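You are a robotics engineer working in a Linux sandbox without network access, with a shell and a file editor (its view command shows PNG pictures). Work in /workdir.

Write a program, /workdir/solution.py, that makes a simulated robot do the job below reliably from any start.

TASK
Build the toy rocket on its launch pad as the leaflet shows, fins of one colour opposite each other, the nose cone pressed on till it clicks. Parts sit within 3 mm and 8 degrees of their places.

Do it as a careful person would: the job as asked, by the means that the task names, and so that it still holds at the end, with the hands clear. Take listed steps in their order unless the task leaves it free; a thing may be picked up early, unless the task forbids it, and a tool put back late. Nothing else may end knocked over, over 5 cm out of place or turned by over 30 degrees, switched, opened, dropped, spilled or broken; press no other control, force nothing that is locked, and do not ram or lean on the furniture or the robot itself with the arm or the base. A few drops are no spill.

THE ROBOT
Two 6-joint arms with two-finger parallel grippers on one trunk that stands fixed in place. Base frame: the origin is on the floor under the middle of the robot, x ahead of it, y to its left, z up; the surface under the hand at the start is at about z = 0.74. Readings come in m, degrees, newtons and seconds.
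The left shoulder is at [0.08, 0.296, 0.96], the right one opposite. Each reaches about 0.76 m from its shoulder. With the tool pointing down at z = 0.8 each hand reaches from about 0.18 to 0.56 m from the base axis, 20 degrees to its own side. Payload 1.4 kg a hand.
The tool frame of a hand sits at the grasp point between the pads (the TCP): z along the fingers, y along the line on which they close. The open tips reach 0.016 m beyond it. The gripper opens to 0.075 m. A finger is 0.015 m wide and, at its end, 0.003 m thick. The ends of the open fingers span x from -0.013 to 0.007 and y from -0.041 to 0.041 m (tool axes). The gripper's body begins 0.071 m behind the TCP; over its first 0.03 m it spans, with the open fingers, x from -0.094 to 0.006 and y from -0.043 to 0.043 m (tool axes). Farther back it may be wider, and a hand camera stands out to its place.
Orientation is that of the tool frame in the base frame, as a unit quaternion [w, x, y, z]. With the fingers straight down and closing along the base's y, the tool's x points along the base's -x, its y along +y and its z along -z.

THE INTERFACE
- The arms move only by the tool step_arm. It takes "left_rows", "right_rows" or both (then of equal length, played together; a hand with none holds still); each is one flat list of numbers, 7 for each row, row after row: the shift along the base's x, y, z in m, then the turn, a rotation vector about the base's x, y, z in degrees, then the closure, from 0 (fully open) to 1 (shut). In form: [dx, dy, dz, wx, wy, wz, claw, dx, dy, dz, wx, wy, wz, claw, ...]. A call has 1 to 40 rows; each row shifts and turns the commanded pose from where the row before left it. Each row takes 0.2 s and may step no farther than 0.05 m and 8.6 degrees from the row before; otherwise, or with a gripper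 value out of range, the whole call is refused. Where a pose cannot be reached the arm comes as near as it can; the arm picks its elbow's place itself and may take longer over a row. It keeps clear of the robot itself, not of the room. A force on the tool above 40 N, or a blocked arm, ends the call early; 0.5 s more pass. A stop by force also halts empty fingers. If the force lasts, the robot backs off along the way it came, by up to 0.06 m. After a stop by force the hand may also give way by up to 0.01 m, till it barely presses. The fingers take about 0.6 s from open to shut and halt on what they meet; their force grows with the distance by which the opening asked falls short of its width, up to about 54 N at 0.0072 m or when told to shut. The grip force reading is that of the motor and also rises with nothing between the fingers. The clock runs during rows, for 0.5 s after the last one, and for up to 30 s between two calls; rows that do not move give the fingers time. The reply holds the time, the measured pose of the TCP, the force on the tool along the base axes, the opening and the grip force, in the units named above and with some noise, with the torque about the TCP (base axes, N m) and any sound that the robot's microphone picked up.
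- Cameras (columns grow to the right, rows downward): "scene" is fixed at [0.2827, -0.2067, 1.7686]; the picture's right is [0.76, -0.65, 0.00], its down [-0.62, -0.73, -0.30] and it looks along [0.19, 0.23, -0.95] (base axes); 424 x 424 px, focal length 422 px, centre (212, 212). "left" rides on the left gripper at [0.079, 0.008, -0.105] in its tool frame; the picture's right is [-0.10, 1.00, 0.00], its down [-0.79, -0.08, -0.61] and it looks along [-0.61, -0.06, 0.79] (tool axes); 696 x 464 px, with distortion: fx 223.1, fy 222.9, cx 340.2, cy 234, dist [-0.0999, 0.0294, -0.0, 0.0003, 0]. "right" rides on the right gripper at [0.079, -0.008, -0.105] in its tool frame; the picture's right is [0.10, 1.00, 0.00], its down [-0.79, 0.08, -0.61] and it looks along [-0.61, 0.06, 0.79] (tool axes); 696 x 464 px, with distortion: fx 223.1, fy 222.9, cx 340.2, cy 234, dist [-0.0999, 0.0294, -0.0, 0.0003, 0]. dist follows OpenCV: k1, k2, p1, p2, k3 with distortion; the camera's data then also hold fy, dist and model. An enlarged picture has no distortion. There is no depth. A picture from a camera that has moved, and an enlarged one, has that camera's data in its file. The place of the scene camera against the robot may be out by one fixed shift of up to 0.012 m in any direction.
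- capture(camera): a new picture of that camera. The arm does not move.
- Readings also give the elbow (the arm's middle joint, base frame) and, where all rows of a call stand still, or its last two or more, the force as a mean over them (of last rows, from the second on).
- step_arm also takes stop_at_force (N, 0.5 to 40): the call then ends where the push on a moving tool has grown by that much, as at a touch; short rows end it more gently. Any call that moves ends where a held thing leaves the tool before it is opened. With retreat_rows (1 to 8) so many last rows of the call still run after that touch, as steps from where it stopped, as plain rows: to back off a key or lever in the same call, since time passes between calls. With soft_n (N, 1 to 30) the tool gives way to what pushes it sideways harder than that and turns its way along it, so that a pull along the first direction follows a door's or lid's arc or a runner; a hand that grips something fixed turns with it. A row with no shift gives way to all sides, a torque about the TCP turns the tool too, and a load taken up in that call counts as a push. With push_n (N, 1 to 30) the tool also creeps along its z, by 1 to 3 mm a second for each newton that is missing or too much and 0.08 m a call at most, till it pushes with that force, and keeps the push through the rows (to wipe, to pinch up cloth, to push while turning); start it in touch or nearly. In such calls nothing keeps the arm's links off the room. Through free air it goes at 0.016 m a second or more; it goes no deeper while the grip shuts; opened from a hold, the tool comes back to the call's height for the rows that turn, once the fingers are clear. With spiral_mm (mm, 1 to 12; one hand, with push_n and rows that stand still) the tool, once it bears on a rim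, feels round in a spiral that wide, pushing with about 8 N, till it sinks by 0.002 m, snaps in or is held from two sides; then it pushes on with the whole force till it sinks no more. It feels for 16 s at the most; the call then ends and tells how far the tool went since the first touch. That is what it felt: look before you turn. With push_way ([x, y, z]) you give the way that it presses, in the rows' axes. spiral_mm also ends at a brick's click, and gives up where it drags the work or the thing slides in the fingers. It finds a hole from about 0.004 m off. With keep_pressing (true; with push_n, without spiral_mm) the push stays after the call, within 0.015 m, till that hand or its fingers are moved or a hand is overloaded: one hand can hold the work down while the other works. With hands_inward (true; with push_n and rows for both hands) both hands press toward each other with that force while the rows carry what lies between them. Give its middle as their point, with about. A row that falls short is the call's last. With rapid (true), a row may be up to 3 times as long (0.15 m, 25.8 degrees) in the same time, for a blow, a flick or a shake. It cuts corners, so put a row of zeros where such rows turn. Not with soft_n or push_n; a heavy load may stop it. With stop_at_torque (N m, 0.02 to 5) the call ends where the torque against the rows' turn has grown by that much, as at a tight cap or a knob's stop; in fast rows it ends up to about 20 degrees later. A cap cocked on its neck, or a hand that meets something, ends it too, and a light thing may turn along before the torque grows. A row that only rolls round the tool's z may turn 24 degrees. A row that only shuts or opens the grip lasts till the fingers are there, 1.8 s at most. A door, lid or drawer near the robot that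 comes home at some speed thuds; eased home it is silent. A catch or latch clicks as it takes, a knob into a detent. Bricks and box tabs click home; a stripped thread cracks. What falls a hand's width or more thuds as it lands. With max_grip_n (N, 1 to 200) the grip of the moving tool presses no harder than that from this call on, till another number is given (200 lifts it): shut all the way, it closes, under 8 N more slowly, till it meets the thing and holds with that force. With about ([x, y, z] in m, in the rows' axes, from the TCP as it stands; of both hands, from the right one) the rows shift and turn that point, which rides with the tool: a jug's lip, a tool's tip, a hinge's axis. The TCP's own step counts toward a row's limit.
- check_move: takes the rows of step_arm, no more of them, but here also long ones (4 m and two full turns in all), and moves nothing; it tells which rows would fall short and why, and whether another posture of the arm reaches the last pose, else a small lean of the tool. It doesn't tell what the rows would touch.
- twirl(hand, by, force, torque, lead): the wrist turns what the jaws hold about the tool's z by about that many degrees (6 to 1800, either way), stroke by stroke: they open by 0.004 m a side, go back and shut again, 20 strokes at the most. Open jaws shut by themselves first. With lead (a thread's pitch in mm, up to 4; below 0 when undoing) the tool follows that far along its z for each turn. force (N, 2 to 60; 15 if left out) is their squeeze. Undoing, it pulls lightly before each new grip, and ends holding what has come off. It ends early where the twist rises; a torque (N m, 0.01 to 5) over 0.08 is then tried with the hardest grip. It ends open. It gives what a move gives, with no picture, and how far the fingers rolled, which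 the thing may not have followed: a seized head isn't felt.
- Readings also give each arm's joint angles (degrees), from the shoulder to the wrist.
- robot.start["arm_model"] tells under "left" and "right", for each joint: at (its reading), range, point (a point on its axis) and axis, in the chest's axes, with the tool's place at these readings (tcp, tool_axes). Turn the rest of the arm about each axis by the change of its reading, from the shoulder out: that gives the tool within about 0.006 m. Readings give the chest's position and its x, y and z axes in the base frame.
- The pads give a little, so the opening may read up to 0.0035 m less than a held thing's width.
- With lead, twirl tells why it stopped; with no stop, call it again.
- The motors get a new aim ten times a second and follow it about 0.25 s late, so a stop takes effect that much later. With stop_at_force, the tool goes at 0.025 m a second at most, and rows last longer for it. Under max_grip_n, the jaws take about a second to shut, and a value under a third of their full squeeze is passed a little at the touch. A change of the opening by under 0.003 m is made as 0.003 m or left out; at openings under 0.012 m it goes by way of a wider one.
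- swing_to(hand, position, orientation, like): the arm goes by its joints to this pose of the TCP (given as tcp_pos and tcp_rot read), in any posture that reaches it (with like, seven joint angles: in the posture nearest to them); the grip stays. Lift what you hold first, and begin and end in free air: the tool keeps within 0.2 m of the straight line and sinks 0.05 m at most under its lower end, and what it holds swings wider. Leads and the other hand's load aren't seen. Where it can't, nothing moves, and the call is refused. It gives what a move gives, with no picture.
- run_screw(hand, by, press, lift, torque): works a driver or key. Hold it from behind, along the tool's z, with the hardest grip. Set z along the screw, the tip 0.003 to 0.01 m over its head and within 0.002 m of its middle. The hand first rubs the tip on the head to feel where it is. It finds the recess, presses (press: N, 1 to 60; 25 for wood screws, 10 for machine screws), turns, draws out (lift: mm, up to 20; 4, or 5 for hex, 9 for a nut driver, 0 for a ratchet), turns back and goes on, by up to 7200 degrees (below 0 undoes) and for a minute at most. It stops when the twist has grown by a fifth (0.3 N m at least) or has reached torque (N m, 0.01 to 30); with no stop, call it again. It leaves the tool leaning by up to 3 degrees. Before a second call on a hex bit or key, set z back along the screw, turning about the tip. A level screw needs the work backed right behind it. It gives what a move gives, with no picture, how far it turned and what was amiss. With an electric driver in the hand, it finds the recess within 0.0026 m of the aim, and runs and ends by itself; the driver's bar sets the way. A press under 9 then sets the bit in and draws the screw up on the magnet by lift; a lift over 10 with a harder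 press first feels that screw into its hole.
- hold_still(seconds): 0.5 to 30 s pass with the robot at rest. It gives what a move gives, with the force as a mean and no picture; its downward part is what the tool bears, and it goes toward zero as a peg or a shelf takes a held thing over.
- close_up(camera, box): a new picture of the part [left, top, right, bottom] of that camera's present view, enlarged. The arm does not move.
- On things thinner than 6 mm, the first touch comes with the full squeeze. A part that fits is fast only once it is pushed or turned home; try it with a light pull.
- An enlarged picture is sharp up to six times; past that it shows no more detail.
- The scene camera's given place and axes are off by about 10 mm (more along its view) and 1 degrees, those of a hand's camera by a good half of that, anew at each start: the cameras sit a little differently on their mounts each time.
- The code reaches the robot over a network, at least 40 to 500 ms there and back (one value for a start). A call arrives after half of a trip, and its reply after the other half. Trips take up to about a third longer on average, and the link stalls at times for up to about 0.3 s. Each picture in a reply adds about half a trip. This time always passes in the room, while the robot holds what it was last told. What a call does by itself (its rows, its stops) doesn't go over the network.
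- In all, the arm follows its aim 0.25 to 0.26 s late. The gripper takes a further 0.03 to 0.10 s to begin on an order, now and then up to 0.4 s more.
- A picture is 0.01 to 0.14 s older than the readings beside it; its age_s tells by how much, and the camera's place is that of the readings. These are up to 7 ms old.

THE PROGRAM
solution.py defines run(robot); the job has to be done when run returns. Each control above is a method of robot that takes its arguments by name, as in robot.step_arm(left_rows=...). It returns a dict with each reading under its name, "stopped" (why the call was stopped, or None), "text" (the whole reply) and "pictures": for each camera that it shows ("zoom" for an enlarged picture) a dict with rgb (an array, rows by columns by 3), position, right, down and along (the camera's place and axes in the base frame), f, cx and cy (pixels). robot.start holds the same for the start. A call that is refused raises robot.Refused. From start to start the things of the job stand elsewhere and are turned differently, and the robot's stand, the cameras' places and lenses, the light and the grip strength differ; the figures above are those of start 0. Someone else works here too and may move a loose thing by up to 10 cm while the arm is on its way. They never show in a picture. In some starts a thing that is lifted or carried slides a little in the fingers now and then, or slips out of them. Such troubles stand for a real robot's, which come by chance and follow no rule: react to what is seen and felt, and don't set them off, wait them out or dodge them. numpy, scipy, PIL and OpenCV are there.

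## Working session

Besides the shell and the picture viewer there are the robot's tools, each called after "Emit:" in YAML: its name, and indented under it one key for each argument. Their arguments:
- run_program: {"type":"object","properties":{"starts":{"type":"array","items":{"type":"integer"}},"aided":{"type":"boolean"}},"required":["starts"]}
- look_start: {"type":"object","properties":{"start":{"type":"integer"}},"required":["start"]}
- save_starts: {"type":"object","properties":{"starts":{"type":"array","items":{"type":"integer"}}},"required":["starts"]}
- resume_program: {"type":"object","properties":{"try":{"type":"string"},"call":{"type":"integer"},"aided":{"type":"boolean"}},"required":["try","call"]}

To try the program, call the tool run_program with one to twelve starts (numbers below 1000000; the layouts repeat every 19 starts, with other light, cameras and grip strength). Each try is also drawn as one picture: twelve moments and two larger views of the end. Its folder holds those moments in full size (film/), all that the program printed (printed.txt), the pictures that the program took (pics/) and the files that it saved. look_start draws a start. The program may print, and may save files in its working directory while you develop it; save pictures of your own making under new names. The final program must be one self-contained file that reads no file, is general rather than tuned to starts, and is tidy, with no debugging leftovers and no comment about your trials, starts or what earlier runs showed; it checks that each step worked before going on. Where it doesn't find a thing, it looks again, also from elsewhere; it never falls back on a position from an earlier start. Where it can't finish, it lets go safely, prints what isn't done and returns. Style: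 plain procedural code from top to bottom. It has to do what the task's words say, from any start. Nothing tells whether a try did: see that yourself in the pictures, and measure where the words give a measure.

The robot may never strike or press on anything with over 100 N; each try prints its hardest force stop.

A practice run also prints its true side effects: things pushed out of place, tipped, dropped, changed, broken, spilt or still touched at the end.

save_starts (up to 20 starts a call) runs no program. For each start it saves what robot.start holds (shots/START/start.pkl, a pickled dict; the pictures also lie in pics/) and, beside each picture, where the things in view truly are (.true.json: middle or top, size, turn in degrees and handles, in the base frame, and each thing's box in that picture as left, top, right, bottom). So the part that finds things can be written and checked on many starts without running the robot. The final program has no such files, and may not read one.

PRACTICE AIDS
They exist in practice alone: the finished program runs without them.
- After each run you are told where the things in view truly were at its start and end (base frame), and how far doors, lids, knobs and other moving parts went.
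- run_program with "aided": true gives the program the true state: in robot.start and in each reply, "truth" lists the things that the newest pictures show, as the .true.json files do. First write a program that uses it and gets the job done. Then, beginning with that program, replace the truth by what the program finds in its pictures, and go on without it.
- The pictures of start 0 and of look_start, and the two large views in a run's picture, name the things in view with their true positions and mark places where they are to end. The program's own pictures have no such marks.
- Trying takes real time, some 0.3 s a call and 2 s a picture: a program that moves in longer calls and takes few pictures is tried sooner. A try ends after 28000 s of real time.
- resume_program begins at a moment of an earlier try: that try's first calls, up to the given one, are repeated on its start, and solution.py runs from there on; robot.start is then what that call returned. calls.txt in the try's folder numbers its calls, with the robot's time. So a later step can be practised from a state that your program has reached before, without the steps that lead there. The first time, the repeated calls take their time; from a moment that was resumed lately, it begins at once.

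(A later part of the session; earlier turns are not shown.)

View /workdir/dev/a.png

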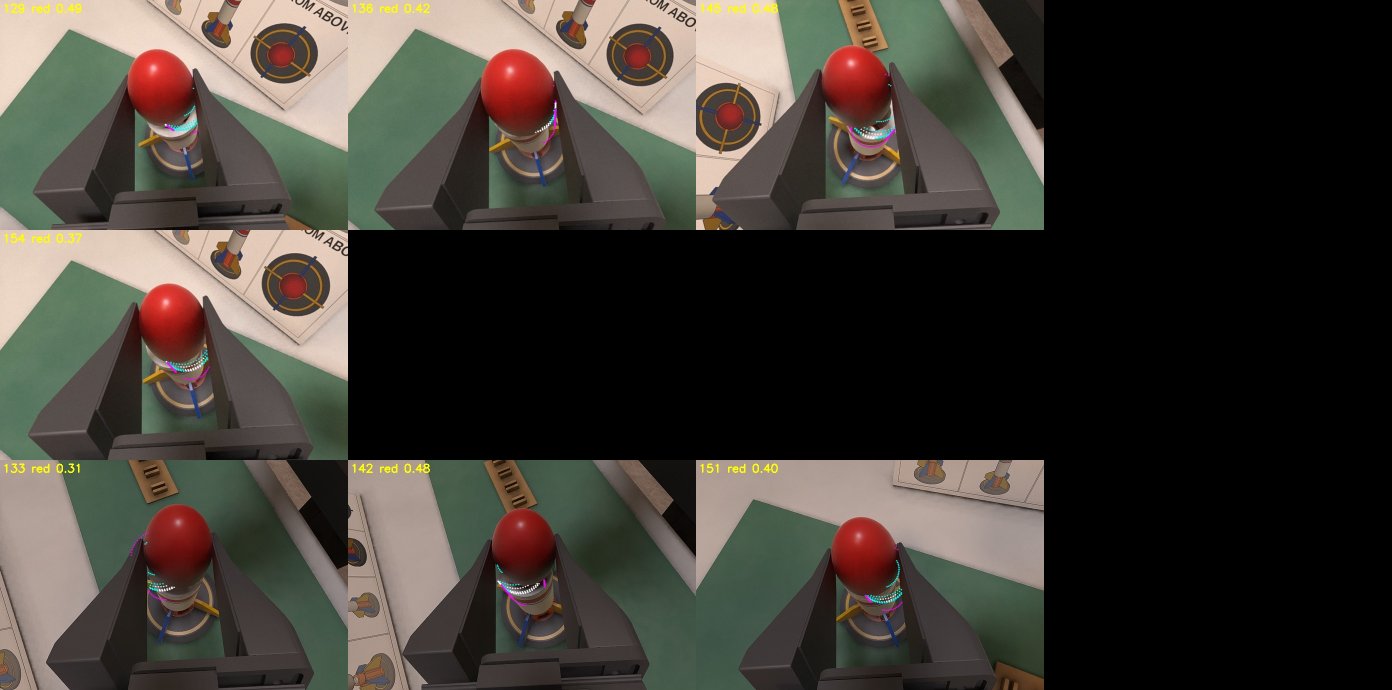

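```bash
cd /workdir/dev && wc -l p*.py dbg.py && cat p0_base.py p1_vision.py
```

```text
   101 p0_base.py
   358 p1_vision.py
   192 p2_arm.py
   140 p3_room.py
   300 p4_look.py
   109 p5_survey.py
   384 p6_grip.py
   156 p7_fit.py
   312 p8_job.py
    12 plot.py
    74 dbg.py
  2138 total
from functools import lru_cache

import cv2
import numpy as np
from scipy.interpolate import PchipInterpolator
from scipy.spatial import ConvexHull
from scipy.spatial.distance import cdist
from scipy.spatial.transform import Rotation

MM = 0.001
DEG = np.pi / 180
UP = np.array([0.0, 0.0, 1.0])
BOARD = 0.749  # about the height of the project board; the calibration refines it
GOOD = 0.5  # the share of a shape's edges that a picture must show


# ---------------------------------------------------------------- poses

def unit(v):
    v = np.asarray(v, float)
    return v / np.maximum(np.linalg.norm(v, axis=-1, keepdims=True), 1e-12)


def size(v):
    return float(np.linalg.norm(v))


def turn(vector):
    """Rotation matrix of a rotation vector."""
    return cv2.Rodrigues(np.array(vector, float))[0]


def turn_vector(R):
    return Rotation.from_matrix(R).as_rotvec()


def rx(degrees):
    return turn([degrees * DEG, 0, 0])


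def ry(degrees):
    return turn([0, degrees * DEG, 0])


def rz(degrees):
    return turn([0, 0, degrees * DEG])


def turn_onto(a, b):
    """The shortest rotation that takes direction a to direction b."""
    a, b = unit(a), unit(b)
    axis = np.cross(a, b)
    return turn(unit(axis) * np.arctan2(size(axis), a @ b))


def squared_up(M):
    u, _, v = np.linalg.svd(M)
    return u @ v


def pose(R=np.eye(3), p=(0, 0, 0)):
    T = np.eye(4)
    T[:3, :3], T[:3, 3] = R, p
    return T


def inv(T):
    return pose(T[:3, :3].T, -T[:3, :3].T @ T[:3, 3])


def apply(T, points):
    return np.asarray(points, float) @ T[:3, :3].T + T[:3, 3]


def shifted(T, shift):
    return pose(T[:3, :3], T[:3, 3] + shift)


def turned(T, R, centre):
    return pose(R, centre - R @ centre) @ T


def gap(T, goal):
    """Shift and rotation vector that take pose T to the goal."""
    return np.r_[goal[:3, 3] - T[:3, 3], turn_vector(goal[:3, :3] @ T[:3, :3].T)]


def heading(v):
    return np.arctan2(v[1], v[0]) / DEG


def tilt(T):
    return np.arccos(np.clip(T[2, 2], -1, 1)) / DEG


def wrapped(angle, period=360):
    return (angle + period / 2) % period - period / 2


def ramp(x, lo, hi):
    return np.clip((x - lo) / (hi - lo), 0, 1)
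from p0_base import *


# ---------------------------------------------------------------- shapes of the parts (mm)
# A shape is a set of convex solids and of points along its edges. An edge point holds its place,
# its direction, the paint that borders it and the side on which that paint lies.

def new_shape(paint, folds, rests, wobble=0.6, **more):
    """folds: how many turns about its axis look alike (0: all); rests: the slants it can rest at."""
    yaws = [np.arange(0, 360 / folds if folds else 1, 22.5) if abs(slant[2, 2]) > 0.9 else np.arange(0, 360, 15) for slant in rests]
    return dict(dict(paint=paint, sign=paint, folds=folds, round=folds == 0, rests=list(zip(rests, yaws)), wobble=wobble,
                     stands=True, solids=[], corners=[], limbs=[], edges=[], cargo=[]), **more)


def add_solid(shape, corners):
    corners = np.asarray(corners, float) * MM
    hull = ConvexHull(corners)
    shape["solids"].append(np.unique(np.round(hull.equations, 7), axis=0))
    shape["corners"].append(corners[hull.vertices])


def add_line(shape, a, b, spacing=1.6):
    a, b = np.array(a, float), np.array(b, float)
    count = max(2, round(size(b - a) / spacing + 0.013))
    for s in np.arange(1, count + 1) / (count + 1):
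        shape["edges"].append(((a + s * (b - a)) * MM, unit(b - a), shape["paint"], np.zeros(3)))


def add_circle(shape, r, z, paint=None, side=(0, 0), count=64):
    for a in np.arange(count) * 2 * np.pi / count:
        c, s = np.cos(a), np.sin(a)
        shape["edges"].append((np.array([r * c, r * s, z]) * MM, np.array([-s, c, 0]),
                               paint or shape["paint"], np.array([side[0] * c, side[0] * s, side[1]])))


def add_turned(shape, profile, smooth=False):
    """A convex solid of revolution from (radius, height) pairs."""
    a = np.arange(20) * np.pi / 10
    add_solid(shape, np.vstack([np.c_[r * np.cos(a), r * np.sin(a), z + 0 * a] for r, z in profile]))
    if smooth:
        r, z = np.transpose(profile)
        heights = np.arange(z[0], z[-1], 0.05)
        profile = np.c_[PchipInterpolator(z, r)(heights), heights]
    for (r0, z0), (r1, z1) in zip(profile, profile[1:]):
        count = max(1, round((z1 - z0) / 1.6 + 0.013))
        for s in (np.arange(count) + 0.5) / count:
            shape["limbs"].append([(r0 + s * (r1 - r0)) * MM, (z0 + s * (z1 - z0)) * MM, (r1 - r0) / (z1 - z0)])


def block(xs, ys, zs):
    return np.array([[x, y, z] for x in xs for y in ys for z in zs], float)


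def finished(shape):
    shape["points"], shape["ways"], shape["paints"], shape["sides"] = map(np.array, zip(*shape["edges"]))
    shape["limbs"], corners = np.array(shape["limbs"]), np.vstack(shape["corners"])
    shape["middle"] = (corners.min(0) + corners.max(0)) / 2
    shape["reach"] = np.linalg.norm(corners - shape["middle"], axis=1).max()
    shape.setdefault("mark", shape["middle"])
    shape["skin"] = corners[ConvexHull(corners).vertices]
    return shape


def hub_shape(rf=24.1, zf=3.53, rb=16.13, zs=49.7, rs=14.46, ri=9.8, ro=21.93, wi=4.41, wo=6.27, rl=19.77, wg=2.43, rk=16.1, H=65.45):
    shape = new_shape("orange", 4, [ry(0), ry(90) @ rz(45), ry(90), ry(180)])
    for r, lo, hi in ((rf, 0, zf), (rb, zf, zs), (rs, zs, H)):
        add_turned(shape, [(r, lo), (r, hi)])
    for r, z in ((rf - .1, 0.1), (rf - .1, zf - .1), (rs - .1, H - .1), (ri, H)):
        add_circle(shape, r, z)
    for quarter in range(4):
        R = rz(90 * quarter)
        add_solid(shape, block((12, rk), (-wi, wi), (zf, zs)) @ R.T)
        for s in (-1, 1):
            add_solid(shape, block((13, ro), (s * wi, s * wo), (zf, zs)) @ R.T)
            add_solid(shape, block((rl, ro), (s * wg, s * wo), (zf, zs)) @ R.T)
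            rail = [(15, wo), (ro, wo), (ro, wg), (rl, wg), (rl, wi), (rk, wi), (rk, 0)]
            for (x0, y0), (x1, y1) in zip(rail, rail[1:]):
                add_line(shape, R @ [x0, s * y0, zs], R @ [x1, s * y1, zs])
            for x, y in rail[1:3]:
                add_line(shape, R @ [x, s * y, zf], R @ [x, s * y, zs], 2.2)
    return finished(shape)


@lru_cache(maxsize=None)
def fin_shape(paint, L=44, H=45, h1=16, l1=14, t=2, th=3, w=4):
    shape = new_shape(paint, 1, [rx(0), rx(90), rx(-90)], 2, stands=False, fin=True)
    blade = [(th, 0), (L, 0), (L, h1), (l1, H), (th, H)]
    add_solid(shape, [[x, y, z] for x, z in blade + [(1, 0), (1, H)] for y in (-t, t)])
    add_solid(shape, block((0, th), (-w, w), (0, H)))
    for s in (-1, 1):
        for (x0, z0), (x1, z1) in zip(blade, blade[1:]):
            add_line(shape, [x0, s * t, z0], [x1, s * t, z1], 1)
        for x in (0, th):
            add_line(shape, [x, s * w, 0], [x, s * w, H], 1)
        for z in (0, H):
            add_line(shape, [0, s * w, z], [th, s * w, z], 0.8)
            add_line(shape, [th, s * t, z], [th, s * w, z], 0.8)
    for x, half, z in [(0, w, 0), (0, w, H)] + [(x, t, z) for x, z in blade[1:4]]:
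        add_line(shape, [x, -half, z], [x, half, z], 0.8)
    return finished(shape)


def pad_shape(R=55.7, z1=8.05, z2=14.2, r2=48.7, rp=8.9, z3=81.85, rt=7.0, ra=41.75, rb=45.9, H=85.05):
    shape = new_shape("", 0, [rx(0)], 0.4, sign="yellow", mark=UP * z2 * MM)
    add_turned(shape, [(R, 0), (R, z1), (r2, z2)])
    add_turned(shape, [(rp, z2), (rp, z3), (rt, H)])
    for r, z in ((R, 0), (R, z1), (rt, H), (rp, z3)):
        add_circle(shape, r, z, count=int(20 + r))
    add_circle(shape, ra, z2 + 0.2, "yellow", (1, 0), 90)
    add_circle(shape, rb, z2 + 0.2, "yellow", (-1, 0), 90)
    return finished(shape)


def tube_shape(r=21.55, ri=14.98, a=62.2, b=64.95, c=69.2, d=82.95, H=94.0):
    shape = new_shape("", 0, [ry(0), ry(90), ry(180)], sign="red", mark=UP * (c + d) / 2 * MM)
    add_turned(shape, [(r, 0), (r, H)])
    for z in (0, H):
        add_circle(shape, r, z)
        add_circle(shape, ri, z)
    for paint, lo, hi in (("blue", a, b), ("red", c, d)):
        add_circle(shape, r + 0.1, lo, paint, (0, 1))
        add_circle(shape, r + 0.1, hi, paint, (0, -1))
    shape["bands"] = [("red", c * MM, d * MM)]
    return finished(shape)


def cone_shape():
    shape = new_shape("gloss", 0, [ry(0), ry(103)], 2, sign="red")
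    add_turned(shape, [(13, 0), (14.6, 1.5), (14.6, 11.5)])
    add_turned(shape, [(21.35, 11.5), (21.4, 22), (20.6, 32), (18.8, 41.1), (16.25, 49.15), (13.45, 55.3), (10, 60.45), (5.8, 64.1), (1.5, 66.2)], True)
    add_circle(shape, 13, 0)
    add_circle(shape, 21.35, 11.5)
    return finished(shape)


@lru_cache(maxsize=None)
def fingers_shape(opening, x0=5.3, a0=-5.9, a1=-19.4, a2=-26.9, a3=-41.5, t0=2.8, t1=5.5, t2=7.6, t3=17.6, z1=0.8, z2=-11.5, z3=-35.3):
    shape = new_shape("dark", 1, [])
    levels = [(16, a0, t0), (z1, a1, t1), (z2, a2, t2), (z3, a3, t3), (-52, -90, 34)]
    for s in (-1, 1):
        rings = [[(x0, s * w, z), (x0, s * (w + t), z), (x, s * (w + t), z), (x, s * w, z)]
                 for z, x, t in levels for w in [opening / MM / 2]]
        for level, (near, far) in enumerate(zip(rings, rings[1:])):
            add_solid(shape, near + far)
            for corner in (1, 3) if level < 3 else ():
                add_line(shape, near[corner], far[corner], 0.8 + 0.5 * level)
        add_line(shape, rings[0][0], rings[0][1], 0.25)
        add_line(shape, rings[0][0], rings[0][3], 0.8)
    return finished(shape)


def holder_shape(a=70, b=28, t=4, x0=-11.5, x1=11.5, y0=2.3, y1=7.3, H=14):
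    shape = new_shape("tan", 1, [rx(0)], 0.8, mark=UP * t * MM)
    boxes = [((-b, b), (-a, a), (0, t))]
    boxes += [((x0, x1), (y + s * y0, y + s * y1), (t, H)) for y in (-54, -18, 18, 54) for s in (-1, 1)]
    for xs, ys, zs in boxes:
        add_solid(shape, block(xs, ys, zs))
        for z in zs[zs[0] > 0:]:
            for x in xs:
                add_line(shape, [x, ys[0], z], [x, ys[1], z], 2.5)
            for y in ys:
                add_line(shape, [xs[0], y, z], [xs[1], y, z], 2.5)
    return finished(shape)


# ---------------------------------------------------------------- seeing a shape in a picture

PAINTS = {"orange": (6, 10, 25, 31, 0.38, 0.55), "red": (-22, -14, 7, 11, 0.38, 0.55),
          "yellow": (31, 37, 64, 74, 0.42, 0.58), "tan": (15, 21, 35, 41, 0.24, 0.34),
          "blue": (-175, -160, -115, -95, 0.22, 0.40), "green": (58, 75, 170, 185, 0.10, 0.20),
          "gloss": (-30, -18, 14, 22, 0.22, 0.40)}  # gloss: the cone's red, which mirrors the room at its rim


def paint_share(rgb, paint):
    """From 0 to 1: how surely each pixel shows this paint."""
    if " or " in paint:
        return np.maximum(*(paint_share(rgb, one) for one in paint.split(" or ")))
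    hue, sat, val = np.moveaxis(cv2.cvtColor(rgb.astype(np.float32), cv2.COLOR_RGB2HSV), -1, 0)
    if paint == "dark":
        return ramp(val, 100, 55) * ramp(sat, 0.6, 0.45)
    h0, h1, h2, h3, s0, s1 = PAINTS[paint]
    hue = (h1 + h2) / 2 + wrapped(hue - (h1 + h2) / 2)
    return ramp(hue, h0, h1) * ramp(hue, h3, h2) * ramp(sat, s0, s1) * ramp(sat * val, 6, 14)


def project(view, points):
    q = apply(inv(view["T"]), points)
    return q[..., :2] / np.maximum(q[..., 2:], 0.005) * view["f"] + view["c"]


def ray(view, uv):
    return view["T"][:3, :3] @ unit(np.r_[(np.asarray(uv) - view["c"]) / view["f"], 1])


def blocked(solids, eye, points, far=1.0, slack=8e-5):
    """Which of the rays from the eye to the points (or beyond) run into one of the solids."""
    hit = np.zeros(len(points), bool)
    for planes in solids:
        rate = (points - eye) @ planes[:, :3].T
        at = -(planes[:, :3] @ eye + planes[:, 3] + slack) / np.where(np.abs(rate) < 1e-12, 1e-12, rate)
        hit |= np.where(rate < 0, at, 0).max(1).clip(0) < np.where(rate >= 0, at, far).min(1).clip(None, far)
    return hit


def outline(shape, eye):
    """The shape's edge points, with those of its curved sides as seen from the eye."""
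    points, ways, paints, sides = (shape[k] for k in ("points", "ways", "paints", "sides"))
    if len(shape["limbs"]):
        r, z, slope = np.tile(shape["limbs"].T, 2)
        cos = (r + slope * (eye[2] - z)) / max(size(eye[:2]), 1e-6)
        a = heading(eye) * DEG + np.arccos(np.clip(cos, -1, 1)) * np.repeat([-1, 1], len(r) // 2)
        limb = np.c_[r * np.cos(a), r * np.sin(a), z]
        run = np.cumsum(np.linalg.norm(np.diff(limb, axis=0, prepend=0), axis=1)) // 0.0014
        keep = (np.abs(cos) < 1) & (np.diff(run, prepend=0) > 0)
        colour = np.full(len(r), shape["paint"], "U8")
        for paint, lo, hi in shape.get("bands", ()):
            colour[(z > lo) & (z < hi)] = paint
        points = np.vstack([points, limb[keep]])
        ways = np.vstack([ways, unit(np.cross(np.c_[np.cos(a), np.sin(a), -slope], limb - eye))[keep]])
        paints, sides = np.r_[paints, colour[keep]], np.vstack([sides, 0 * limb[keep]])
    return points, ways, paints, sides


def own_edges(view, shape, T, hiders):
    """The edge points that this view can see, each with the way out of its paint."""
    eye = apply(inv(T), view["T"][:3, 3])
    points, ways, paints, sides = outline(shape, eye)
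    out = np.cross(ways, unit(points - eye))
    keep = ~blocked(shape["solids"], eye, points) & (np.linalg.norm(out, axis=1) > 0.2)
    for other, place in hiders:
        keep &= ~blocked(other["solids"], apply(inv(place), view["T"][:3, 3]), apply(inv(place) @ T, points))
    points, ways, paints, sides, out = points[keep], ways[keep], paints[keep], sides[keep], unit(out[keep])
    ahead, behind = (blocked(shape["solids"], eye, points + s * out, 9, 0) for s in (7e-4, -7e-4))
    facing = np.sum(out * sides, axis=1)
    rim = (ahead != behind) & ~sides.any(axis=1)
    out[np.where(rim, ahead, facing > 0)] *= -1
    paints = np.where(rim | (np.abs(facing) > 0.15), paints, "")
    return dict(points=points, out=out, paints=paints, rim=rim)


def seen_edges(view, shape, T, hiders=()):
    """The seen edges of the shape together with those of its cargo (shapes, and their poses on it)."""
    parts, sets = [(shape, np.eye(4)), *shape["cargo"]], []
    for k, (part, place) in enumerate(parts):
        edges = own_edges(view, part, T @ place, [*hiders, *((other, T @ at) for other, at in parts[:k] + parts[k + 1:])])
        sets.append(dict(edges, points=apply(place, edges["points"]), out=edges["out"] @ place[:3, :3].T))
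    return {key: np.concatenate([edges[key] for edges in sets]) for key in sets[0]}


def in_picture(view, edges, T):
    """Pixel places of the edge points, and the pixel directions out of their paint."""
    uv = project(view, apply(T, edges["points"]))
    return uv, unit(project(view, apply(T, edges["points"] + 1e-4 * edges["out"])) - uv)


def find_edges(view, edges, T, span, lenient):
    """Looks across each edge for the real one: its offset in pixels and how sure it is.
    A lenient look also takes edges that lack the right paint."""
    uv, out = in_picture(view, edges, T)
    steps = np.arange(-span - 3, span + 4)
    strips = 0
    for along in (-1.5, 0, 1.5):
        grid = (uv[:, None] + out[:, None] * steps[:, None] + along * out[:, None, ::-1] * [-1, 1]).astype(np.float32)
        strips = strips + cv2.remap(view["rgb"], grid[..., 0], grid[..., 1], cv2.INTER_LINEAR,
                                    borderMode=cv2.BORDER_REPLICATE) / 3
    slope = np.linalg.norm(strips[:, 2:] - strips[:, :-2], axis=2)[:, 1:-1]
    middle = slope[:, 1:-1]
    contrast = middle / (strips[:, 3:-3].mean(2) + 25)
    sure = (middle >= slope[:, 2:]) * (middle > slope[:, :-2]) * np.sqrt(ramp(contrast, 0.04, 0.3))
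    for paint in set(edges["paints"]) - {""}:
        rows = edges["paints"] == paint
        share = paint_share(strips[rows], paint)
        sure[rows] *= ramp(np.maximum(share[:, :-6], share[:, 1:-5]) - share[:, 6:], 0.05, 0.5).clip(0.6 * lenient)
    best = (sure * np.exp(-(steps[3:-3] / (span + 1)) ** 2)).argmax(1)
    rows = np.arange(len(best))
    a, b, c = slope[rows, best], slope[rows, best + 1], slope[rows, best + 2]
    offset = best - span + np.clip(0.5 * (a - c) / np.minimum(a - 2 * b + c, -1e-6), -0.5, 0.5)
    inside = np.all((uv > 3) & (uv < np.array(view["rgb"].shape[1::-1]) - 4), axis=1)
    return offset, sure[rows, best] * inside, out


def fit(views, shape, start, spread, spans=(14, 10, 7, 5, 4, 3, 3), hiders=(), lenient=False):
    """Moves the shape from its start pose till its edges lie on those in the views. The spread
    (metres, degrees) says how far off that pose may be. Gives the pose and the share
    of the edges that were found."""
    T = start
    trust = np.diag(np.repeat([1 / spread[0], 1 / (spread[1] * DEG)], 3)) ** 2
    for round_, span in enumerate(spans):
        if round_ in (0, len(spans) // 2, len(spans) - 1):
            sets = [seen_edges(view, shape, T, hiders) for view in views]
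        centre = apply(T, shape["middle"])
        rates, offsets, weights, counts = [], [], [], []
        for view, edges in zip(views, sets):
            if not len(edges["points"]):
                continue
            offset, sure, out = find_edges(view, edges, T, span, lenient)
            points = apply(T, edges["points"])
            q = apply(inv(view["T"]), points)
            rate = np.c_[out, -np.sum(out * q[:, :2], axis=1) / q[:, 2]] * view["f"] / q[:, 2:] @ view["T"][:3, :3].T
            count = np.where(edges["paints"] != "", 1, np.where(edges["rim"], 0.7, 0.3))
            rates.append(np.c_[rate, np.cross(points - centre, rate)])
            offsets.append(offset)
            weights.append(sure * count ** (3 if span > 7 else 1))
            counts.append(count)
        if not rates:
            return T, 0.0
        J, offset, weight, count = map(np.concatenate, (rates, offsets, weights, counts))
        pull = np.r_[apply(start, shape["middle"]) - centre, gap(T, start)[3:]]
        x = np.zeros(6)
        for _ in range(5):
            w = weight / (1 + ((offset - J @ x) / (0.35 * span)) ** 2) ** 2 / (0.6 * span) ** 2
            x = np.linalg.solve(J.T @ (J * w[:, None]) + trust, J.T @ (w * offset) + trust @ pull)
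        T = shifted(turned(T, turn(x[3:]), centre), x[:3])
    found = np.sum(count * ramp(weight / count, 0.1, 0.5) * ramp(np.abs(offset - J @ x), 2, 1))
    return T, found / count.sum()


def slide_over(view, shape, T, limit, hiders=()):
    """Slides the shape across the view, by up to the limit (m), to where its paints match best."""
    edges = seen_edges(view, shape, T, hiders)
    if not np.any(edges["paints"] != ""):
        return 0.0, T
    eye, centre = view["T"][:3, 3], apply(T, shape["middle"])
    n = int(np.clip(limit * view["f"] / apply(inv(view["T"]), centre)[2] / 4, 2, 70))
    uv, out = in_picture(view, edges, T)
    total = np.zeros((2 * n + 1, 2 * n + 1), np.float32)
    for paint in set(edges["paints"]) - {""}:
        if paint not in view["maps"]:
            small = cv2.resize(paint_share(view["rgb"], paint), None, fx=0.25, fy=0.25, interpolation=cv2.INTER_AREA)
            view["maps"][paint] = cv2.copyMakeBorder(cv2.GaussianBlur(small, (0, 0), 1), *[200] * 4, cv2.BORDER_CONSTANT)
        share, rows = view["maps"][paint], edges["paints"] == paint
        sides = [np.round((uv[rows] - 1.5) / 4 + s * out[rows]).astype(int) + 200 - n for s in (-1.3, 1.8)]
        for (u0, v0), (u1, v1) in zip(*np.clip(sides, 0, np.array(share.shape[::-1]) - 2 * n - 1)):
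            total += (share[v0:v0 + 2 * n + 1, u0:u0 + 2 * n + 1] - share[v1:v1 + 2 * n + 1, u1:u1 + 2 * n + 1]).clip(0)
    v, u = np.mgrid[-n:n + 1, -n:n + 1]
    total *= (1 - 0.25 * (u * u + v * v) / n ** 2) / np.sum(edges["paints"] != "")
    best = total.argmax()
    way = ray(view, project(view, centre) + 4 * np.array([u.flat[best], v.flat[best]]))
    return float(total.flat[best]), shifted(T, eye + way * size(centre - eye) - centre)


def locate(view, shape, guesses, limit, spread, hiders=(), keep=3):
    """The best fit of the shape near any of the guessed poses."""
    eye, slid = view["T"][:3, 3], []
    for T in guesses:
        way = unit(apply(T, shape["middle"]) - eye)
        depths = (0,) if limit < 0.012 else (-0.5 * limit, 0, 0.5 * limit)
        slid.append(sorted((slide_over(view, shape, shifted(T, way * d), limit, hiders) for d in depths),
                           key=lambda s: -s[0]))
    starts = [T for _, T in sorted((s for group in slid for s in group[:2]), key=lambda s: -s[0])[:keep]]
    return max((fit([view], shape, T, spread, hiders=hiders) for T in starts), key=lambda f: f[1])


def refit(view, shape, T, spread, hiders, spans=(14, 10, 7, 5, 4, 3, 3)):
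    """Fits once more. Edges that lack their paint, as in gloss or shadow, count half in the score."""
    T, strict = fit([view], shape, T, spread, spans, hiders)
    T, lenient = fit([view], shape, T, spread, (3, 3), hiders, lenient=True)
    return T, (strict + lenient) / 2
```

```bash
cd /workdir/dev && cat p2_arm.py p3_room.py
```

```text
from p1_vision import *


# ---------------------------------------------------------------- the arms

JOINTS = [0, 1, 3, 4, 5, 6]
STIFFNESS = np.array([80, 80, 80, 10, 10, 10.0])  # N m per radian
SLACK = np.array([0.45, 1.05, 1.0, 1.0, 0.65, 0.6]) * DEG  # how far friction makes a joint trail its aim
BACKLASH = np.array([0.12, 0.04, 0.03, 0.04, 0.07, 0.03]) * DEG  # how far its reading runs ahead of it


class Trouble(Exception):
    """A step did not work."""


def hand_turn(yaw, lean):
    """The tool pointing down, then leaning its tips towards the heading yaw."""
    return rz(yaw) @ ry(-lean) @ np.diag([-1.0, 1.0, -1.0])


def read_pose(reply, side):
    w, x, y, z = reply[side + "_tcp_rot"]
    return pose(Rotation.from_quat([x, y, z, w]).as_matrix(), reply[side + "_tcp_pos"])


def camera_pose(picture):
    return pose(squared_up(np.c_[picture["right"], picture["down"], picture["along"]]), picture["position"])


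def new_arm(robot, side):
    start = robot.start
    chest = pose(squared_up(np.array(start["chest axes"]).T), start["chest position"])
    model = start["arm_model"][side]
    at, limits, points, axes = (np.array([model[key][j] for j in JOINTS], float) for key in ("at", "range", "point", "axis"))
    told_mount = inv(read_pose(start, side)) @ camera_pose(start["pictures"][side])
    arm = dict(robot=robot, side=side, at=at * DEG, limits=limits * DEG, points=apply(chest, points),
               axes=unit(axes @ chest[:3, :3].T), tool=chest @ pose(squared_up(np.array(model["tool_axes"]).T), model["tcp"]),
               lens=start["pictures"][side], told_mount=told_mount, mount=told_mount, mount_score=0.4, errors=np.zeros(12),
               claw=0.0, holds=None, lift=0.0, slack=np.array([-SLACK, SLACK]))
    arm["q"] = arm["aim"] = read_joints(arm, start)
    take_reading(arm, start)
    return arm


def chain(arm, q):
    """The tool's pose at these joint angles, its rates of motion, and the joints' places."""
    T, points, axes = np.eye(4), np.zeros((6, 3)), np.zeros((6, 3))
    for j, (point, axis) in enumerate(zip(arm["points"], arm["axes"])):
        points[j], axes[j] = T[:3, :3] @ point + T[:3, 3], T[:3, :3] @ axis
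        R = turn(axis * (q[j] - arm["at"][j]))
        T = T @ pose(R, point - R @ point)
    T = T @ arm["tool"]
    return T, np.vstack([np.cross(axes, T[:3, 3] - points).T, axes.T]), points


def solve_chain(arm, goal, q):
    """Joint angles near q that reach the goal, or None."""
    weight = np.array([1, 1, 1, 0.2, 0.2, 0.2])
    for _ in range(25):
        T, J, _ = chain(arm, q)
        miss, J = gap(T, goal) * weight, J * weight[:, None]
        if size(miss) < 2e-6:
            return q
        step = np.linalg.solve(J.T @ J + 1e-5 * np.eye(6), J.T @ miss)
        q = q + step * min(1, 0.5 / np.abs(step).max())
    return None


def tool_pose(arm, q=None):
    """Where the tool truly is at these joint readings."""
    return chain(arm, (arm["q"] if q is None else q) + arm["errors"][:6])[0]


def joints_for(arm, goal, near=None):
    """The joint readings that truly put the tool at the goal, or None."""
    q = solve_chain(arm, goal, (arm["q"] if near is None else near) + arm["errors"][:6])
    return None if q is None else q - arm["errors"][:6]


def joint_room(arm, q):
    """Degrees to the nearest joint limit, or to the stretched or folded elbow."""
    joints = chain(arm, q)[2]
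    bend = np.arccos(unit(joints[2] - joints[1]) @ unit(joints[3] - joints[2])) / DEG
    return min(np.min(q - arm["limits"][:, 0]) / DEG, np.min(arm["limits"][:, 1] - q) / DEG, bend - 25, 160 - q[2] / DEG)


def read_joints(arm, reply):
    """The joint readings, made finer with the tool's pose."""
    q = np.array(reply[arm["side"] + "_joint angles"])[JOINTS] * DEG
    T, J, _ = chain(arm, q)
    weight = np.repeat([1 / 5e-5, 1 / 7e-4], 3)
    J, miss = J * weight[:, None], gap(T, read_pose(reply, arm["side"])) * weight
    return q + np.linalg.solve(J.T @ J + np.eye(6) / 6e-4 ** 2, J.T @ miss)


def past_backlash(arm, read):
    """Where the joints are, given what their motors read."""
    lead = arm["aim"] - read - arm["slack"].mean(0)
    return np.where(np.abs(lead) > SLACK / 2, read - np.sign(lead) * BACKLASH, np.clip(arm["q"], read - BACKLASH, read + BACKLASH))


def take_reading(arm, reply):
    arm["q"] = past_backlash(arm, read_joints(arm, reply))
    arm["width"], arm["reply"] = reply[arm["side"] + "_gripper_width"], reply


def play(arm, aims, **options):
    """Commands these joint angles, one row each."""
    rows, last = [], chain(arm, arm["aim"])[0]
    for aim in aims:
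        T = chain(arm, aim)[0]
        step = gap(last, T) / [1, 1, 1, DEG, DEG, DEG]
        count = int(max(size(step[:3]) / 0.049, size(step[3:]) / 8.5)) + 1
        rows += [[*(step / count), arm["claw"]]] * count
        last = T
    arm["aim"] = aims[-1]
    for first in range(0, len(rows), 40):
        flat = [float(x) for row in rows[first:first + 40] for x in row]
        reply = arm["robot"].step_arm(**{arm["side"] + "_rows": flat}, **options)
        take_reading(arm, reply)
        if reply["stopped"] or "out of reach" in reply["text"]:
            arm["aim"], arm["slack"] = read_joints(arm, reply), np.array([-SLACK, SLACK])
            raise Trouble("the %s arm was %s" % (arm["side"], reply["stopped"] or "at the end of its reach"))


def pushing(arm, q, force, point=None):
    """How far the joints have to be aimed ahead to press with this force at the point."""
    T, J, _ = chain(arm, q + arm["errors"][:6])
    lever = np.zeros(3) if point is None else point - T[:3, 3]
    return J.T @ np.r_[force, np.cross(lever, force)] / STIFFNESS


def follow(arm, path, rest=1, free=True):
    """Takes the joints along the path. Each is aimed ahead by the slack that its friction needs;
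    where the way is free, what is left over at the end teaches the slack."""
    aims, last, lead, run = [], arm["q"], arm["slack"].mean(0), np.zeros(6)
    for q in path:
        step = np.where(np.abs(q - last) > 0.06 * DEG, q - last, 0)
        lead = np.select([step > 0, step < 0], arm["slack"][::-1], lead)
        run = np.where(run * step < 0, 0, run) + step
        last = last + step
        aims.append(last + lead + pushing(arm, last, UP * arm["lift"]))
    play(arm, aims + aims[-1:] * rest)
    if free:
        taught = np.array([run < -0.8 * DEG, run > 0.8 * DEG])
        arm["slack"] += 0.3 * taught * np.clip(last - arm["q"], -1.5 * DEG, 1.5 * DEG)


def eased(count):
    return (1 - np.cos(np.arange(1, count + 1) / count * np.pi)) / 2


def joint_line(start, end, pace=4):
    return [start + s * (end - start) for s in eased(int(np.abs(end - start).max() / DEG / pace) + 3)]


def tool_line(arm, start, goal, pace=0.012):
    """Joint angles that take the tool straight from those at the start to the goal, or None."""
    T, path = tool_pose(arm, start), [start]
    way, least = gap(T, goal), min(2, joint_room(arm, start) - 0.1)
    for s in eased(int(max(size(way[:3]), 0.2 * size(way[3:])) / pace) + 3):
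        path.append(joints_for(arm, pose(turn(s * way[3:]) @ T[:3, :3], T[:3, 3] + s * way[:3]), path[-1]))
        if path[-1] is None or joint_room(arm, path[-1]) < least:
            return None
    return path[1:]


def glide(arm, goal, pace=0.012, free=True):
    path = tool_line(arm, arm["q"], goal, pace)
    if path is None:
        raise Trouble("a place is out of the %s arm's reach" % arm["side"])
    follow(arm, path, free=free)


def settle(arm, goal, within=0.0012, tries=5):
    """Glides to the goal and corrects what the friction leaves."""
    glide(arm, goal)
    for _ in range(tries):
        if size(gap(tool_pose(arm), goal)[:3]) < within:
            break
        q = joints_for(arm, goal)
        follow(arm, [np.where(np.abs(q - arm["q"]) > 0.15 * DEG, q, arm["q"])], free=False)


def set_jaws(arm, opening, force=30):
    arm["claw"] = float(np.clip(1 - opening / 0.075, 0, 1))
    play(arm, [arm["aim"]] * (7 if opening == 0 else 3), max_grip_n=force)


def relax(arm):
    """Takes all strain off the joints."""
    play(arm, [arm["q"] + arm["slack"].mean(0) + pushing(arm, arm["q"], UP * arm["lift"])])
from p2_arm import *


# ---------------------------------------------------------------- keeping clear

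@lru_cache(maxsize=None)
def hand_balls(opening):
    """Balls (x, y, z, radius) in the tool's axes that cover the hand."""
    levels = np.array([(16, -6, 3), (1, -19, 5.5), (-12, -27, 8), (-35, -42, 18), (-50, -90, 32), (-72, -92, 34)], float)
    balls = [(79, 0, -105, 26), (40, 0, -125, 16), (-44, 0, -110, 42), (-44, 0, -150, 40), (-85, 0, -190, 36)]
    balls += [(x, y, -88, 16) for x in (-80, -44, -8) for y in (-45, 0, 45)]
    for z in (16, 9, 1, -6, -12, -20, -28, -35, -43, -50, -61, -72):
        back, thick = (np.interp(-z, -levels[:, 0], levels[:, k]) for k in (1, 2))
        balls += [(x, s * (opening / MM / 2 + t), z, 0) for s in (-1, 1) for t in (0, thick)
                  for x in np.linspace(5.5, back, 2 + int(-back / 15))]
    return np.array(balls) * MM


def arm_balls(arm, q, opening):
    T, _, joints = chain(arm, q + arm["errors"][:6])
    hand = hand_balls(round(opening, 3))
    links = [joints[j] + s * (joints[j + 1] - joints[j]) for j in (2, 3) for s in (0.25, 0.5, 0.75, 1)]
    return np.vstack([np.c_[apply(T, hand[:, :3]), hand[:, 3]], np.c_[links, np.full(8, 0.045)]])


def deck_room(balls):
    """The room between the balls and the deck that the arms stand on."""
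    return np.min(np.maximum(balls[:, 0] - 0.155, balls[:, 2] - 0.9) - balls[:, 3])


def body_room(arm, q, opening):
    """The room between the hand and the robot's body. The robot goes by its readings for that."""
    balls = arm_balls(arm, q - arm["errors"][:6], opening)[:-8]
    return min(deck_room(balls), np.min(np.linalg.norm(balls[:, :3] - chain(arm, q)[2][1], axis=1) - balls[:, 3]) - 0.055)


def distance_to(thing, balls):
    """About how far the nearest of the balls is from the thing."""
    shape, points = thing["shape"], apply(inv(thing["T"]), balls[:, :3])
    rough = np.linalg.norm(points - shape["middle"], axis=1) - shape["reach"] - balls[:, 3]
    near = rough < 0.04
    if not near.any():
        return rough.min()
    return min(((points[near] @ planes[:, :3].T + planes[:, 3]).max(1) - balls[near, 3]).min() for planes in shape["solids"])


def holding(room, name):
    """The arm that holds the named thing, if any."""
    return next((arm for arm in room["arms"] if arm["holds"] == name), None)


def loose_things(room, but=()):
    return [thing for name, thing in room["things"].items() if thing["T"] is not None and name not in but and not holding(room, name)]


def rocket_parts(room):
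    """The pad and all that is mounted on it."""
    return ["pad"] + [name for name, thing in room["things"].items() if thing["on"] and thing["on"][0] != "holder"]


def other_arm(room, arm):
    return next(other for other in room["arms"] if other is not arm)


def clearance(room, arm, q, opening=None, load=None, but=(), floor=None, alone=False):
    """The least room round the arm, and round its load (shape, pose in the tool), at these joint angles.
    Room over the floor counts double, as its height is well known."""
    opening = arm["width"] if opening is None else opening
    balls = arm_balls(arm, q, opening)
    least = min(body_room(arm, q, opening), 2 * (np.min(balls[:, 2] - balls[:, 3]) - (room["floor"] if floor is None else floor)))
    if load is not None:
        skin = apply(tool_pose(arm, q) @ load[1], load[0]["skin"])
        balls = np.vstack([balls, np.c_[skin, np.zeros(len(skin))]])
    x, _, z, r = balls.T
    leaflet = room["far"] + 0.25 * (z - room["floor"]) - x - r
    if not alone:
        other = other_arm(room, arm)
        theirs = arm_balls(other, other["q"], other["width"])[::-1]
        theirs = theirs[(theirs[:, 3] > 0) | (np.arange(len(theirs)) % 4 == 0)]
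        least = min(least, np.min(cdist(balls[:, :3], theirs[:, :3]) - r[:, None] - theirs[:, 3]) - 0.012)
    return min(least, deck_room(balls), leaflet.min(), *(distance_to(thing, balls) for thing in loose_things(room, but)))


def posture(arm, goal):
    """The joint readings for this tool pose in the arm's usual posture, or None."""
    way = goal[:3, 3] - arm["points"][0]
    if size(apply(goal, [-0.044, 0, -0.19]) - arm["points"][1]) > 0.62:
        return None
    guess = np.array([heading(way) * arm["axes"][0, 2], 20, 90, 45, 90, 0]) * DEG
    ahead = chain(arm, guess)[0]
    twist = (turn_onto(ahead[:3, 2], goal[:3, 2]) @ ahead[:3, :3]).T @ goal[:3, :3]
    guess[5] = heading(twist[:, 0]) * DEG * np.sign(chain(arm, guess)[1][3:, 5] @ ahead[:3, 2])
    q = joints_for(arm, goal, guess)
    return q if q is not None and joint_room(arm, q) > 3 and body_room(arm, q, 0.03) > 0 else None


def load_of(room, arm):
    return (room["things"][arm["holds"]]["shape"], arm["grip"]) if arm["holds"] else None


def travel(room, arm, goal):
    """Goes to the goal by the joints, over whatever stands in the way."""
    end = posture(arm, goal)
    if end is None:
        raise Trouble("a place is out of the %s arm's reach" % arm["side"])
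    load, here, routes = load_of(room, arm), tool_pose(arm), []
    first, last = (clearance(room, arm, q, load=load) for q in (arm["q"], end))
    enough = min(0.02, min(first, last) - 0.2 * abs(min(first, last)))
    for height in (0, 0.88, 0.92, 0.96, 1.0, None):
        if height is None:
            stops = [posture(arm, T) for T in (shifted(here, [0, 0, 0.04]), home_pose(arm), shifted(goal, [0, 0, 0.04]))]
        else:
            stops = [posture(arm, shifted(T, UP * (height - T[2, 3]))) for T in (here, goal) if T[2, 3] < height - 0.01]
        stops = [arm["q"]] + [q for q in stops if q is not None] + [end]
        path = [q for a, b in zip(stops, stops[1:]) for q in joint_line(a, b)]
        routes.append((min(clearance(room, arm, q, load=load) for q in path), path))
        if routes[-1][0] >= enough:
            break
    note("travel", arm["side"], goal[:3, 3], "routes", np.array([r[0] for r in routes]) * 1e3, enough * 1e3)  # DEV
    least, path = max(routes, key=lambda route: route[0])
    if least < min(first, 0) - 0.012:
        raise Trouble("the %s arm's way is blocked" % arm["side"])
    follow(arm, path)


def side_of(arm):
    return np.sign(arm["points"][0, 1])


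def home_pose(arm):
    return pose(hand_turn(0, 25), [0.29, 0.36 * side_of(arm), 1.02])


def go_home(room, arm):
    if size(gap(tool_pose(arm), home_pose(arm))[:3]) > 0.03:
        travel(room, arm, home_pose(arm))


def bearing(arm, point):
    return heading(point - arm["points"][0])
```

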